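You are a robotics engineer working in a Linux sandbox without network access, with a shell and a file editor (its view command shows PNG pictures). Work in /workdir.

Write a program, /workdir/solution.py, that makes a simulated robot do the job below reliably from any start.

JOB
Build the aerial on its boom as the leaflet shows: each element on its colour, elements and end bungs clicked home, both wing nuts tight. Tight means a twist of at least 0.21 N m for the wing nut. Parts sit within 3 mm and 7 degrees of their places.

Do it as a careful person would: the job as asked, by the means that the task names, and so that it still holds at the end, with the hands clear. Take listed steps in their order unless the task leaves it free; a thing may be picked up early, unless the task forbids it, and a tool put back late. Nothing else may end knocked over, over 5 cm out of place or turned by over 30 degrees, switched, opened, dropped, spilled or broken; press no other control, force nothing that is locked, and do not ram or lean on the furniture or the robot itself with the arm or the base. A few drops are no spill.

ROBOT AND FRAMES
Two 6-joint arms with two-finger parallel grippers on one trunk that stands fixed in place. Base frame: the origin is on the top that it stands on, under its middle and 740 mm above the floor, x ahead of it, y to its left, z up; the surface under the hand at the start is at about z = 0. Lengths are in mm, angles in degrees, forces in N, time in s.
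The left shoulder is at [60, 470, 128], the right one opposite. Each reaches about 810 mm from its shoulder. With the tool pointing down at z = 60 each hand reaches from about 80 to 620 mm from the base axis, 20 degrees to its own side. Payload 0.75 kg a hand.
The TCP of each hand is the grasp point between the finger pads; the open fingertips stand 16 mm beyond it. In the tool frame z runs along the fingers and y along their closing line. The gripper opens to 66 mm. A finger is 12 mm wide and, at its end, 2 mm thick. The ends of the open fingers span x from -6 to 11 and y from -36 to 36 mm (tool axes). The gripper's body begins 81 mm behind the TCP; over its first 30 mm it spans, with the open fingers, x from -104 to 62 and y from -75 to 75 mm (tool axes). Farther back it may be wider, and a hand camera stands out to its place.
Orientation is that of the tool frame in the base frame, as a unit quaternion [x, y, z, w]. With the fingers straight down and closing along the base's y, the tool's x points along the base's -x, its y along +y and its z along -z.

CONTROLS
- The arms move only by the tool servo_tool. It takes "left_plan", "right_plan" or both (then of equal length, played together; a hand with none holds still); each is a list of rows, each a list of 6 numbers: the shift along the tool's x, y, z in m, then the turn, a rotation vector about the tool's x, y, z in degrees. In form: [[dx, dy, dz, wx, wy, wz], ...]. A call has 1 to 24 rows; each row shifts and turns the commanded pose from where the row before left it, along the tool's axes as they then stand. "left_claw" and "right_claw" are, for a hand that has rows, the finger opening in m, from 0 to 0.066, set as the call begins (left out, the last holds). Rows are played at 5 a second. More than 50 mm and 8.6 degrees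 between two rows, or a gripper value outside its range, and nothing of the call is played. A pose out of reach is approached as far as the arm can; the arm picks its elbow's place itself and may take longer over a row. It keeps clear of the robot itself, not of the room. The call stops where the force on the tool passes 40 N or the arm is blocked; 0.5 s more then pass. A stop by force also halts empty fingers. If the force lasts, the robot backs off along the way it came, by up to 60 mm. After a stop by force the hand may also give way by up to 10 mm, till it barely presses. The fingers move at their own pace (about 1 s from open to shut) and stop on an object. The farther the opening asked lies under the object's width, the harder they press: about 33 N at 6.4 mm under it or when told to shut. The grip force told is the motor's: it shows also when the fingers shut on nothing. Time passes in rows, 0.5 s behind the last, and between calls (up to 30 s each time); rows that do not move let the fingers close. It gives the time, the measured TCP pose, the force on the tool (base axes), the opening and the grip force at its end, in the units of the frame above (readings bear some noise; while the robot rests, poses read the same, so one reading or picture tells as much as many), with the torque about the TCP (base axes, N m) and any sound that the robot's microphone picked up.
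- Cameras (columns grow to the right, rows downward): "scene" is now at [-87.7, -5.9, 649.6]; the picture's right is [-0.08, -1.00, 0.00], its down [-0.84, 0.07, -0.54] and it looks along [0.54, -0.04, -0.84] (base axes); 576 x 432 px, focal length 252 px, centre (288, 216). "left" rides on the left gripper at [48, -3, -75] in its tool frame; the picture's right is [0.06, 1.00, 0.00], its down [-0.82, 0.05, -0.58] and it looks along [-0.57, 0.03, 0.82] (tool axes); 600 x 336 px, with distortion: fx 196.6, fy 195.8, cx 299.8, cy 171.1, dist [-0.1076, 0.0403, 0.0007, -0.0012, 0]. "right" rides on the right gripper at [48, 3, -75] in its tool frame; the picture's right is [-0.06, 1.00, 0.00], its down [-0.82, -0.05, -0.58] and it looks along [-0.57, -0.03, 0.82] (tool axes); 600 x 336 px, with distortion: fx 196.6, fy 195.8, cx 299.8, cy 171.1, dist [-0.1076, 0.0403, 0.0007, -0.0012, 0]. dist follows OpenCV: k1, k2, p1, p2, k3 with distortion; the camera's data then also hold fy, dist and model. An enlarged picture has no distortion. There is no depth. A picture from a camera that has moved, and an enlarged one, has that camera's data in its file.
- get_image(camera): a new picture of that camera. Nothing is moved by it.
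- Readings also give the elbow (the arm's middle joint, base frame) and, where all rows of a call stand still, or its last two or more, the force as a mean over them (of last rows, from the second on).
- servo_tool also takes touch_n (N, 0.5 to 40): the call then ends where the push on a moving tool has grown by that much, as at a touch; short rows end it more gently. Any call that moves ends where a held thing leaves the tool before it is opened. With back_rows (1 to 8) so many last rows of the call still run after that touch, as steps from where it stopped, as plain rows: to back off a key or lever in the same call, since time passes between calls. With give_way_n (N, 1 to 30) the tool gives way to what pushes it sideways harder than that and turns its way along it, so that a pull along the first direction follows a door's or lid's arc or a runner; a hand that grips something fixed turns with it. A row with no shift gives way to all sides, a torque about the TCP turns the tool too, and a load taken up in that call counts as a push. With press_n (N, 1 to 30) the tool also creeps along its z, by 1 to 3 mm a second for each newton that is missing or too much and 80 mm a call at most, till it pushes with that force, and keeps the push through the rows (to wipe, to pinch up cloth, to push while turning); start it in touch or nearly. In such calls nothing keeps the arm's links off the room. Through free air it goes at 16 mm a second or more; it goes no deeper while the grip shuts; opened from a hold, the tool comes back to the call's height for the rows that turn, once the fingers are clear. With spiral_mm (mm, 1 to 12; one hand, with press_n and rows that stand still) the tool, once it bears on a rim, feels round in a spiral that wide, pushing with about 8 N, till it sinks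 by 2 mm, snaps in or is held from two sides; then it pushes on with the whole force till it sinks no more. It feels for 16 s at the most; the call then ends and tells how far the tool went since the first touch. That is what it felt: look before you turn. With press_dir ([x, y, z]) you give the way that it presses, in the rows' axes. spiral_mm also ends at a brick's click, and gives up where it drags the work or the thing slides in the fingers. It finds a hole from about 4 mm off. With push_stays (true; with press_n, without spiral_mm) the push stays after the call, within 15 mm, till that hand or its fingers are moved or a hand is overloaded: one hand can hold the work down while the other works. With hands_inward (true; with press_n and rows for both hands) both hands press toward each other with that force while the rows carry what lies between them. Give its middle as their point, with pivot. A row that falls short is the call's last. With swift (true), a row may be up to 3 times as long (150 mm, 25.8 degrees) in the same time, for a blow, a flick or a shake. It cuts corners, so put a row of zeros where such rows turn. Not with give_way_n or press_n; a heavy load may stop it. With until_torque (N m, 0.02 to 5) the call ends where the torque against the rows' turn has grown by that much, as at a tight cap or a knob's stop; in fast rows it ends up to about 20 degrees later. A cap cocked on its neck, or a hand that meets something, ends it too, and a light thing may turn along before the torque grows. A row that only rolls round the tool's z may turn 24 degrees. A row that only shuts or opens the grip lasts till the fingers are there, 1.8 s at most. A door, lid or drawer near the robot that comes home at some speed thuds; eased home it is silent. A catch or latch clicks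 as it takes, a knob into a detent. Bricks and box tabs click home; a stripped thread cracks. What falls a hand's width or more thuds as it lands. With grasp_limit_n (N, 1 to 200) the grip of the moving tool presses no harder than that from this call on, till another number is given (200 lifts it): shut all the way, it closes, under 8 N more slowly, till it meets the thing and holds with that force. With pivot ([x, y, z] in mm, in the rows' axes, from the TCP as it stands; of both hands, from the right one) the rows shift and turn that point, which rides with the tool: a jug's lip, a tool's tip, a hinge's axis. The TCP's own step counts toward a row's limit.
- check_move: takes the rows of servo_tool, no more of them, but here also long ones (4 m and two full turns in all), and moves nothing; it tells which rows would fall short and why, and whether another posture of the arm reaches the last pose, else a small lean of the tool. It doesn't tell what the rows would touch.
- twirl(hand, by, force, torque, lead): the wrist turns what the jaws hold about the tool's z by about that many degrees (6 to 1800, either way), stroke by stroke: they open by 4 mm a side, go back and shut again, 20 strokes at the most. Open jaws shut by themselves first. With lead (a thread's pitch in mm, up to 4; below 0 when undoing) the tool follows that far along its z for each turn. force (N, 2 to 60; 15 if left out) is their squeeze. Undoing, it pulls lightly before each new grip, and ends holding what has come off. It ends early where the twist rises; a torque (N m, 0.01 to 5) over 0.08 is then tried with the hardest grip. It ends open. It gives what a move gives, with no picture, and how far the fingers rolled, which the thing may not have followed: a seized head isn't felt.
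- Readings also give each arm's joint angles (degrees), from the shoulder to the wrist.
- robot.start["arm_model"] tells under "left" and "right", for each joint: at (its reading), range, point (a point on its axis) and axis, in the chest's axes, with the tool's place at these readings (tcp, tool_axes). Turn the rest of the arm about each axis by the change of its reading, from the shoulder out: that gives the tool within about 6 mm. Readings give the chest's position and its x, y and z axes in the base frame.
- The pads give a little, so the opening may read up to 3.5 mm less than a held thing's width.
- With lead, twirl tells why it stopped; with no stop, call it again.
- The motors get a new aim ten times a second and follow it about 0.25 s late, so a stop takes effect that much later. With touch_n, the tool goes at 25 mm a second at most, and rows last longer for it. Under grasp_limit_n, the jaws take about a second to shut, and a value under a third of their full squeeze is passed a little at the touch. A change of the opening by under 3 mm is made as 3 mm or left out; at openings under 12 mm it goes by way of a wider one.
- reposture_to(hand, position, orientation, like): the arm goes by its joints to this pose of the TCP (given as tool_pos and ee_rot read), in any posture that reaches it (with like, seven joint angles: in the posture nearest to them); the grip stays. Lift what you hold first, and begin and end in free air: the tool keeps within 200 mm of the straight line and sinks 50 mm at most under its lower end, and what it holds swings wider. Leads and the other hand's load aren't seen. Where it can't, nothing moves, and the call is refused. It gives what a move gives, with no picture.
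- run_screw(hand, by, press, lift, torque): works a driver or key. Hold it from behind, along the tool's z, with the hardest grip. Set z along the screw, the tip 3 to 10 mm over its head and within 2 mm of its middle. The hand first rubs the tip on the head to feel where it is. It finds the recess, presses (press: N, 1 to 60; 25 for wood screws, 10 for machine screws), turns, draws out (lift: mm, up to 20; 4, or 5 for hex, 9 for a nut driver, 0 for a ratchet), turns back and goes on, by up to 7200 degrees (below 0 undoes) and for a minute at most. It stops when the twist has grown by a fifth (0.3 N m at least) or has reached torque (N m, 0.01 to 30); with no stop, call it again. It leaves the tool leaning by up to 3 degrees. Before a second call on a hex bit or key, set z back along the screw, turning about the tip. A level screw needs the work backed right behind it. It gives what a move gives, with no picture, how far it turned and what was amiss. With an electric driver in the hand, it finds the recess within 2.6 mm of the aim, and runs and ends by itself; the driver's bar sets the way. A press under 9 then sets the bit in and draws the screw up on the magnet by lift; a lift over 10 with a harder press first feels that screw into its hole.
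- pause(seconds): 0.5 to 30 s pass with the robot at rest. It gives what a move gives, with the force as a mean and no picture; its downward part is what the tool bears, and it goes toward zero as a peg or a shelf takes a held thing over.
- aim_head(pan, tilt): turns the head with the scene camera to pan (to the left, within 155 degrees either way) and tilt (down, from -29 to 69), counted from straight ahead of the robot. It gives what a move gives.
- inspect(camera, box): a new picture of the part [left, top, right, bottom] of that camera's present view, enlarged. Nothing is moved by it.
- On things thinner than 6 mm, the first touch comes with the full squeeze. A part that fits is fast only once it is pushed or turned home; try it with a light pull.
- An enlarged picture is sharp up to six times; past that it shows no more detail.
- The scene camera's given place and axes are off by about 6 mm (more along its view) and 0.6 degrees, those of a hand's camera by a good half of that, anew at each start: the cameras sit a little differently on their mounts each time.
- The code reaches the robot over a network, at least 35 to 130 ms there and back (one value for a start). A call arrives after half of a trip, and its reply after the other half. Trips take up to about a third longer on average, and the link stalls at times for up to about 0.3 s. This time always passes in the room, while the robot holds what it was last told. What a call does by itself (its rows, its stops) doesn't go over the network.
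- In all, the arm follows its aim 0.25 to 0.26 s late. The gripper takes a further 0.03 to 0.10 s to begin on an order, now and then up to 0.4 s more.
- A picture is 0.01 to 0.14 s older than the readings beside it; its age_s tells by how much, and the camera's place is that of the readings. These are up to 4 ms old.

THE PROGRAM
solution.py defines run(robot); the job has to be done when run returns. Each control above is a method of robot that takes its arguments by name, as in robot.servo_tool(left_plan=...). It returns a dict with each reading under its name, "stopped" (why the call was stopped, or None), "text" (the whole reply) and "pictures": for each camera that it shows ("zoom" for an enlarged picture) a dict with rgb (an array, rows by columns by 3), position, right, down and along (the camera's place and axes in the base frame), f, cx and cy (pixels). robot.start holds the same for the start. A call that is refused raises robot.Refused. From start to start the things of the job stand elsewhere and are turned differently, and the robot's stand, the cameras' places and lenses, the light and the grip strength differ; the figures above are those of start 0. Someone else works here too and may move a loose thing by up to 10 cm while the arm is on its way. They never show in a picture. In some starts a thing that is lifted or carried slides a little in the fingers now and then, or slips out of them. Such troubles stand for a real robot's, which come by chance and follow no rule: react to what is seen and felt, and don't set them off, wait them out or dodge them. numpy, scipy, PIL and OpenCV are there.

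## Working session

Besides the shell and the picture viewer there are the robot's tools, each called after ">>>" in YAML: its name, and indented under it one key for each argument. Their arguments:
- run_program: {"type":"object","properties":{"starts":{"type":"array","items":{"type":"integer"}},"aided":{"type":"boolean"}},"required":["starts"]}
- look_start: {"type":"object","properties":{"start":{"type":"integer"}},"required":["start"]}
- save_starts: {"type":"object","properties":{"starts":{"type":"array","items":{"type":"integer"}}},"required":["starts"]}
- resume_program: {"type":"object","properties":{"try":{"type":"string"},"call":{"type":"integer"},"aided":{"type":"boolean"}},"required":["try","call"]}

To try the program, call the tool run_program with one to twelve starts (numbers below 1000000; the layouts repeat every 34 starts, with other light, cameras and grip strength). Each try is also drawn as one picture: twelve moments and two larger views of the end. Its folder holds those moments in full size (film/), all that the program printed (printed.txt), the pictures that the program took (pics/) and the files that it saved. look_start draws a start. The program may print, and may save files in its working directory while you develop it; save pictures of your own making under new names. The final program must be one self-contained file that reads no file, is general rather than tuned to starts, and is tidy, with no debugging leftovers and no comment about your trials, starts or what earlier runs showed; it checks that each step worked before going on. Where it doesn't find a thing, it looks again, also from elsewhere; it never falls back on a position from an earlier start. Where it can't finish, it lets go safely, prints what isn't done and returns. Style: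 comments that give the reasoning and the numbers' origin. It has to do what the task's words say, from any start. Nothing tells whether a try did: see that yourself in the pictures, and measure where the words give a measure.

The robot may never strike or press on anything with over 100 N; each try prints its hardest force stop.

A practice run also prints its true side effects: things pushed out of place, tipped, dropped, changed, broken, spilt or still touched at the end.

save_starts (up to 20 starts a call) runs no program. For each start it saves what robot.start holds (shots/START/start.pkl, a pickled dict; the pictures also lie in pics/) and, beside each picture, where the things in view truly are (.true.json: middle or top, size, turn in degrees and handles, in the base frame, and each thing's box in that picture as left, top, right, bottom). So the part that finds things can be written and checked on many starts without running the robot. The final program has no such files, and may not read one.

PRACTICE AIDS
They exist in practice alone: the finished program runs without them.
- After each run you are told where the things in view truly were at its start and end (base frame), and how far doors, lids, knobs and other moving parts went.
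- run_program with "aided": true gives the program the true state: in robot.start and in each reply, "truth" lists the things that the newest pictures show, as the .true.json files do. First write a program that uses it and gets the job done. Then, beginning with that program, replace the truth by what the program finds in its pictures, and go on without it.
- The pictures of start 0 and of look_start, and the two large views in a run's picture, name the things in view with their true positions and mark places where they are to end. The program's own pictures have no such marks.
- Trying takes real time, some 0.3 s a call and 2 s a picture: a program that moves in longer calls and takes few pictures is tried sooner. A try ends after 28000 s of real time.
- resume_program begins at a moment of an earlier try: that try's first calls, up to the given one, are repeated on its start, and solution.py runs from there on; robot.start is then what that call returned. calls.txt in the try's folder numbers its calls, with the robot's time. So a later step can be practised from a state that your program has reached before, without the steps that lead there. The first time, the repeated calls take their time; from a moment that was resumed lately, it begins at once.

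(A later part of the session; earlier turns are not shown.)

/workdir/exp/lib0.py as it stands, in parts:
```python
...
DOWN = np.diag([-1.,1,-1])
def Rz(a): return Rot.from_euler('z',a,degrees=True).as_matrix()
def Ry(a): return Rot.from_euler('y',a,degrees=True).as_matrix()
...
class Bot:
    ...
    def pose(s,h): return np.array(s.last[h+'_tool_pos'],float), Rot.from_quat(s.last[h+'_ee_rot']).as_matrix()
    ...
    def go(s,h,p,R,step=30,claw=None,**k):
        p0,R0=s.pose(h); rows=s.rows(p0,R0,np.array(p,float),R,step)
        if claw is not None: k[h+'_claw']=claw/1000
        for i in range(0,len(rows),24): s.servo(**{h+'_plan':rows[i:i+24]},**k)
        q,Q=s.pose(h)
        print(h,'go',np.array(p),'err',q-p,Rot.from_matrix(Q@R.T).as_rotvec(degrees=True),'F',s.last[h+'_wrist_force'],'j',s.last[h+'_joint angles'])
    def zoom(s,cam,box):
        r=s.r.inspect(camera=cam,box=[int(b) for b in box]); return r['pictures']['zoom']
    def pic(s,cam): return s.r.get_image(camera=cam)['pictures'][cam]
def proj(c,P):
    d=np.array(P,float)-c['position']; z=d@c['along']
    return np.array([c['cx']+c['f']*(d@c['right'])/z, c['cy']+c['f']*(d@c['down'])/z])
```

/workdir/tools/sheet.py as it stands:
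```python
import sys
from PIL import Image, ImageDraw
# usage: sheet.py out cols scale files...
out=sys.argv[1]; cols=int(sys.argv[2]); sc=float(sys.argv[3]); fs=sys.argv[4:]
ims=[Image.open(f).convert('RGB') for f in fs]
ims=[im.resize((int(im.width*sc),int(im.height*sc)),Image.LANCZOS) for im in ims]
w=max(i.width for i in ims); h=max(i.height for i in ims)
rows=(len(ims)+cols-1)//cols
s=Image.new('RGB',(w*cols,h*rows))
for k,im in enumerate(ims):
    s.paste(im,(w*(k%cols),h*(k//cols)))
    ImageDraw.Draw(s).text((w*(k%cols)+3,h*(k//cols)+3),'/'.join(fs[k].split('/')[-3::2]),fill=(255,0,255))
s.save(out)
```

View /workdir/pics/a.png

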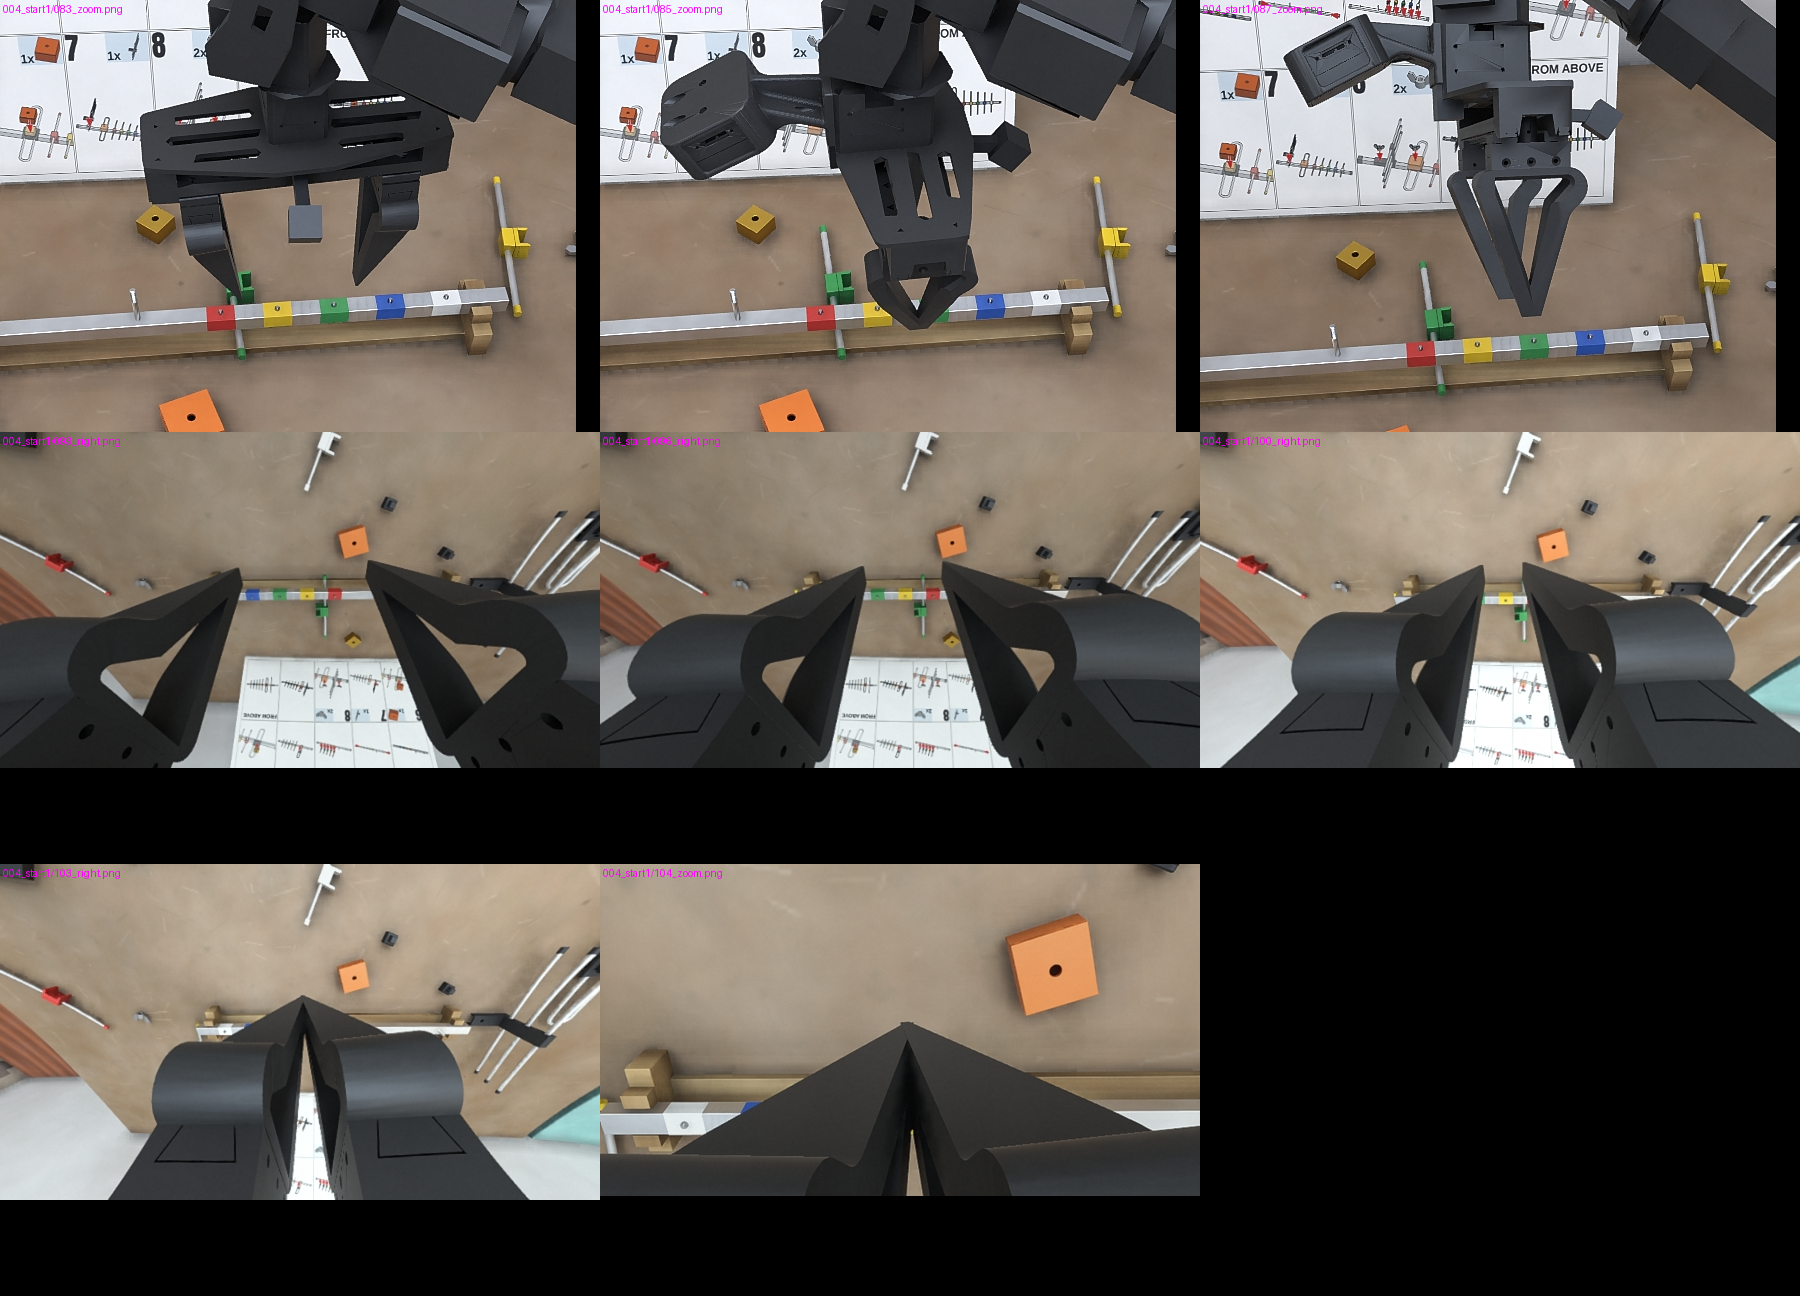

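View /workdir/runs/004_start1/film.png

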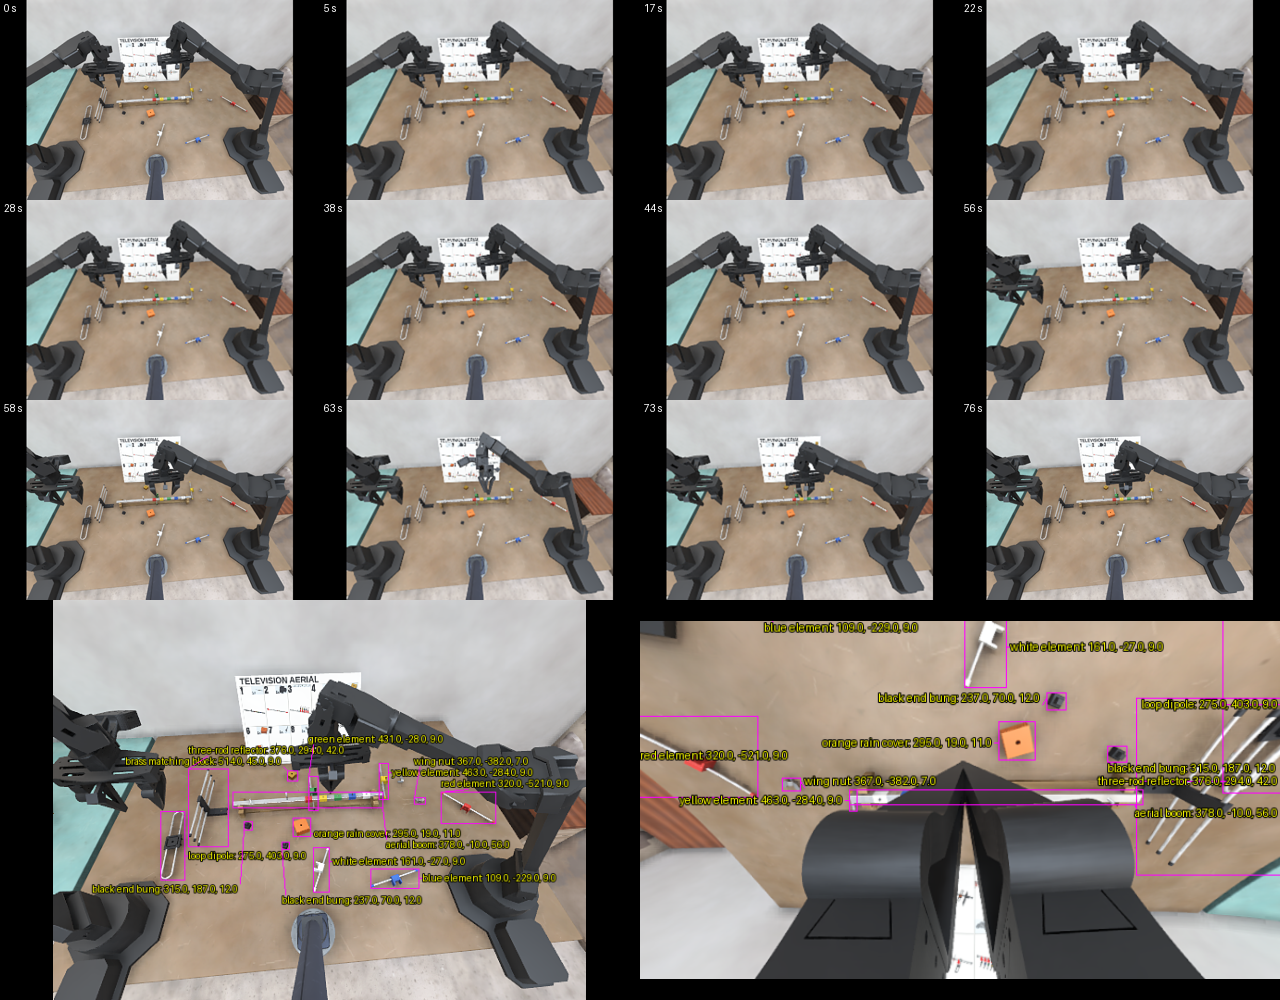

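```bash
cd /workdir; cat >> exp/lib0.py <<'EOF'
def shot(b,h,P,half,name):
    c=b.pic(h); u=proj(c,P); d=np.linalg.norm(np.array(P)-c['position'])
    w=max(50,c['f']*half/d*600/336); hh=w*336/600
    u=np.clip(u,[w,hh],[600-w,336-hh])
    z=b.zoom(h,[u[0]-w,u[1]-hh,u[0]+w,u[1]+hh])
    b.log.append((name,h,c,z,{k:v for k,v in b.last.items() if k not in('pictures','text')}))
def save(b): pickle.dump(b.log,open('log.pkl','wb'))
EOF
cat > exp/e2.py <<'EOF'
def run(robot):
    b=Bot(robot)
    T={}
    for t in robot.start['truth']: T.setdefault(t['name'],[]).append(t)
    def visit(h,P,half,name,views,z=60):
        P=np.array(P,float)
        p,R=b.pose(h); b.go(h,[p[0],p[1],170],R)
        for k,(yaw,tilt) in enumerate(views):
            R=Rz(yaw)@DOWN@Ry(tilt)
            tcp=P-R@np.array([-8,0,z])
            if k==0: b.go(h,[tcp[0],tcp[1],170],R)
            b.go(h,tcp,R); shot(b,h,P,half,name)
    b.go('left',[200,300,300],DOWN)
    visit('right',T['blue element'][0]['centre'],28,'blue',[(14,0),(14,-30),(-30,0),(-76,0),(60,0),(104,0),(104,-25)],50)
    visit('right',T['wing nut'][0]['centre'],25,'nut',[(75,0),(75,25),(30,0),(-15,0),(-15,25),(-105,0),(-105,-25)],45)
    visit('right',[378,-230,35],35,'boomend',[(0,0),(45,0),(90,0),(90,-25)],70)
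    visit('right',[378,-130,45],35,'bands',[(0,0),(0,-25),(0,25)],55)
    b.go('right',[200,-300,300],DOWN)
    visit('left',T['black end bung'][1]['centre'],24,'bung',[(0,0),(-20,-30),(-60,0),(-20,25)],50)
    visit('left',T['orange rain cover'][0]['centre'],36,'cover',[(0,0),(-30,0)],60)
    visit('left',[378,45,60],35,'stud1',[(0,0),(0,-30)],65)
    visit('left',[378,185,45],35,'stud2',[(0,0),(0,-30)],85)
    visit('left',T['loop dipole'][0]['centre'],36,'dipole',[(0,0),(0,25),(40,0),(-45,0)],55)
    visit('left',[376,294,30],70,'refl',[(0,0),(0,-30),(45,0),(90,0),(90,25),(-60,0)],110)
    save(b)
EOF
cat exp/lib0.py exp/e2.py > solution.py
```

```text
(no output)
```

>>> run_program:
  starts: [1]

```text
start 1: the program crashed; ended at 0 s after 0 calls; force stops 0; side effects: none; picture: runs/005_start1/film.png
truly, at the start (base frame, mm): loop dipole middle [275.0, 403.0, 9.0], turned 96.0 degrees; brass matching block middle [514.0, 45.0, 9.0], turned 49.0 degrees; orange rain cover middle [295.0, 19.0, 11.0], turned 17.0 degrees; three-rod reflector middle [376.0, 294.0, 42.0], turned 90.0 degrees; red element middle [320.0, -521.0, 9.0], turned -48.0 degrees; yellow element middle [463.0, -284.0, 9.0], turned 83.0 degrees; green element middle [431.0, -28.0, 9.0], turned 3.0 degrees; blue element middle [109.0, -229.0, 9.0], turned 14.0 degrees; white element middle [161.0, -27.0, 9.0], turned -113.0 degrees; wing nut middle [367.0, -382.0, 7.0], turned 75.0 degrees; wing nut middle [459.0, -346.0, 7.0], turned 144.0 degrees; black end bung middle [315.0, 187.0, 12.0], turned -113.0 degrees; black end bung middle [237.0, 70.0, 12.0], turned -109.0 degrees; aerial boom middle [378.0, -10.0, 56.0], turned -90.0 degrees; leaflet middle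 [676.0, -3.0, 133.0], turned -92.0 degrees
truly, at the end (base frame, mm): loop dipole middle [275.0, 403.0, 9.0], turned 96.0 degrees; brass matching block middle [514.0, 45.0, 9.0], turned 49.0 degrees; orange rain cover middle [295.0, 19.0, 11.0], turned 17.0 degrees; three-rod reflector middle [376.0, 294.0, 42.0], turned 90.0 degrees; red element middle [320.0, -521.0, 9.0], turned -48.0 degrees; yellow element middle [463.0, -284.0, 9.0], turned 83.0 degrees; green element middle [431.0, -28.0, 9.0], turned 3.0 degrees; blue element middle [109.0, -229.0, 9.0], turned 14.0 degrees; white element middle [161.0, -27.0, 9.0], turned -113.0 degrees; wing nut middle [367.0, -382.0, 7.0], turned 75.0 degrees; wing nut middle [459.0, -346.0, 7.0], turned 144.0 degrees; black end bung middle [315.0, 187.0, 12.0], turned -113.0 degrees; black end bung middle [237.0, 70.0, 12.0], turned -109.0 degrees; aerial boom middle [378.0, -10.0, 56.0], turned -90.0 degrees; leaflet middle [676.0, -3.0, 133.0], turned -92.0 degrees
Traceback (most recent call last):
  File "solution.py", line 45, in run
    for t in robot.start['truth']: T.setdefault(t['name'],[]).append(t)
             ~~~~~~~~~~~^^^^^^^^^
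KeyError: 'truth'
```

>>> run_program:
  starts: [1]
  aided: true

```text
start 1: the program ran to its end; ended at 119 s after 145 calls; force stops 0; side effects: none; picture: runs/006_start1/film.png
truly, at the start (base frame, mm): loop dipole middle [275.0, 403.0, 9.0], turned 96.0 degrees; brass matching block middle [514.0, 45.0, 9.0], turned 49.0 degrees; orange rain cover middle [295.0, 19.0, 11.0], turned 17.0 degrees; three-rod reflector middle [376.0, 294.0, 42.0], turned 90.0 degrees; red element middle [320.0, -521.0, 9.0], turned -48.0 degrees; yellow element middle [463.0, -284.0, 9.0], turned 83.0 degrees; green element middle [431.0, -28.0, 9.0], turned 3.0 degrees; blue element middle [109.0, -229.0, 9.0], turned 14.0 degrees; white element middle [161.0, -27.0, 9.0], turned -113.0 degrees; wing nut middle [367.0, -382.0, 7.0], turned 75.0 degrees; wing nut middle [459.0, -346.0, 7.0], turned 144.0 degrees; black end bung middle [315.0, 187.0, 12.0], turned -113.0 degrees; black end bung middle [237.0, 70.0, 12.0], turned -109.0 degrees; aerial boom middle [378.0, -10.0, 56.0], turned -90.0 degrees; leaflet middle [676.0, -3.0, 133.0], turned -92.0 degrees
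truly, at the end (base frame, mm): loop dipole middle [275.0, 403.0, 9.0], turned 96.0 degrees; brass matching block middle [514.0, 45.0, 9.0], turned 49.0 degrees; orange rain cover middle [295.0, 19.0, 11.0], turned 17.0 degrees; three-rod reflector middle [376.0, 294.0, 42.0], turned 90.0 degrees; red element middle [320.0, -521.0, 9.0], turned -48.0 degrees; yellow element middle [463.0, -284.0, 9.0], turned 83.0 degrees; green element middle [431.0, -28.0, 9.0], turned 3.0 degrees; blue element middle [109.0, -229.0, 9.0], turned 14.0 degrees; white element middle [161.0, -27.0, 9.0], turned -113.0 degrees; wing nut middle [367.0, -382.0, 7.0], turned 75.0 degrees; wing nut middle [459.0, -346.0, 7.0], turned 144.0 degrees; black end bung middle [315.0, 187.0, 12.0], turned -113.0 degrees; black end bung middle [237.0, 70.0, 12.0], turned -109.0 degrees; aerial boom middle [378.0, -10.0, 56.0], turned -90.0 degrees; leaflet middle [676.0, -3.0, 133.0], turned -92.0 degrees
9.09] [2.13 1.04 0.45] F [1.6, -5.0, 0.2] j [67.2, 26.6, 0.0, 83.2, -30.7, 63.8, 79.4]
left go [338.6  44.1 170. ] err [-1.9  2.9 -2.8] [ 0.25 -0.25 -0.06] F [0.1, 0.0, -1.9] j [67.4, 22.4, 0.0, 75.5, -28.8, 74.4, 73.2]
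left go [370. 185. 170.] err [ 2.3 -5.   1.6] [-1.38  0.   -0.34] F [2.4, -2.5, 0.9] j [42.4, 12.9, 0.0, 83.9, 1.1, 82.2, 41.9]
left go [370. 185. 130.] err [-1.   2.7  9.3] [-0.57  0.   -0.23] F [1.9, -1.7, 0.9] j [42.2, 12.8, 0.0, 90.3, 0.5, 76.5, 41.8]
left go [328.57 185.   114.61] err [ 0.83  0.6  -7.11] [0.66 0.57 0.65] F [2.5, -1.8, -1.0] j [59.2, 2.2, 0.0, 116.3, -33.3, 51.2, 78.6]
left go [329.4 185.6 170. ] err [-2.7  1.4 -4.6] [ 0.34 -0.22 -0.39] F [0.3, 0.7, -2.1] j [59.6, -2.6, 0.0, 110.3, -29.9, 60.7, 71.8]
left go [267. 403. 170.] err [ 2.  -5.2  5.4] [-1.38 -0.69 -0.34] F [2.3, -0.7, 1.1] j [18.0, -26.1, 0.0, 125.4, 1.2, 79.7, 17.5]
left go [267. 403.  64.] err [-0.7  1.2  5. ] [-0.57 -0.46  0.23] F [0.8, 0.7, 2.2] j [17.3, -18.2, 0.0, 141.1, 0.6, 56.6, 17.0]
left go [290.99 403.    62.23] err [-2.59  2.2  -2.63] [ 0.45  0.07 -0.1 ] F [-1.7, -0.1, 0.1] j [12.0, 4.3, 0.0, 123.2, 4.7, 77.2, 9.8]
left go [268.87 397.86  64.  ] err [ 2.03 -0.06 -3.1 ] [-0.03  1.09  0.24] F [3.1, -0.7, 0.0] j [18.5, -14.7, 0.0, 139.8, 0.5, 55.9, 58.3]
left go [269.34 408.66  64.  ] err [ 0.06 -1.06  1.1 ] [ 0.08 -0.41  0.23] F [1.1, -0.5, -1.9] j [16.8, -17.1, 0.0, 141.0, -0.3, 55.8, -27.9]
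left go [269.4 407.6 170. ] err [-1.7  0.9 -4.3] [ 0.41  0.7  -0.15] F [1.0, -0.2, -2.9] j [16.7, -25.6, 0.0, 127.0, -0.3, 79.1, -28.2]
left go [368. 294. 170.] err [-1.8  2.5  9.1] [-0.34 -1.03 -0.46] F [-3.1, 1.4, -1.5] j [29.6, -1.3, 0.0, 100.9, -0.2, 79.4, 29.2]
left go [368. 294. 140.] err [ 2.9 -2.   3.5] [-0.23 -0.46  0.23] F [-0.2, -0.4, 0.9] j [29.8, 1.6, 0.0, 104.4, -0.1, 73.4, 30.0]
left go [314.07 294.   121.26] err [ 0.23  0.5  -6.76] [0.77 1.29 0.68] F [2.1, -2.8, -0.2] j [48.5, -15.8, 0.0, 134.3, -30.7, 46.7, 67.4]
left go [370.34 288.34 140.  ] err [-3.64 -0.14  4.  ] [-0.58 -0.99 -1.06] F [-2.2, 1.4, -0.6] j [30.6, 0.9, 0.0, 105.2, 0.1, 72.8, 74.6]
left go [376. 286. 140.] err [ 0.1 -0.5  0. ] [-0.24  0.08 -0.08] F [-2.0, 1.1, -1.2] j [30.1, 3.6, 0.0, 102.7, 0.3, 73.7, 119.9]
left go [376.   333.24 133.07] err [ 2.4  -1.64 -6.57] [0.68 1.23 0.31] F [3.8, -0.1, -0.3] j [9.9, -1.4, 0.0, 115.2, 26.8, 65.4, 89.4]
left go [372.   300.93 140.  ] err [0.3  1.77 0.1 ] [ 0.1  -0.06  0.92] F [3.2, -1.7, 1.0] j [28.2, 1.4, 0.0, 105.4, -0.1, 73.3, -30.8]
```

```bash
cd /workdir; ls runs/006_start1; P=runs/006_start1/pics; Z=($(ls $P/*zoom.png)); echo ${#Z[@]}; python3 tools/sheet.py pics/a.png 3 1 ${Z[@]:0:15}; python3 tools/sheet.py pics/b.png 3 1 ${Z[@]:15:12};  python3 tools/sheet.py pics/c.png 3 1 ${Z[@]:27:15}
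```

```text
calls.txt
film
film.png
log.pkl
pics
printed.txt
solution.py
41
```

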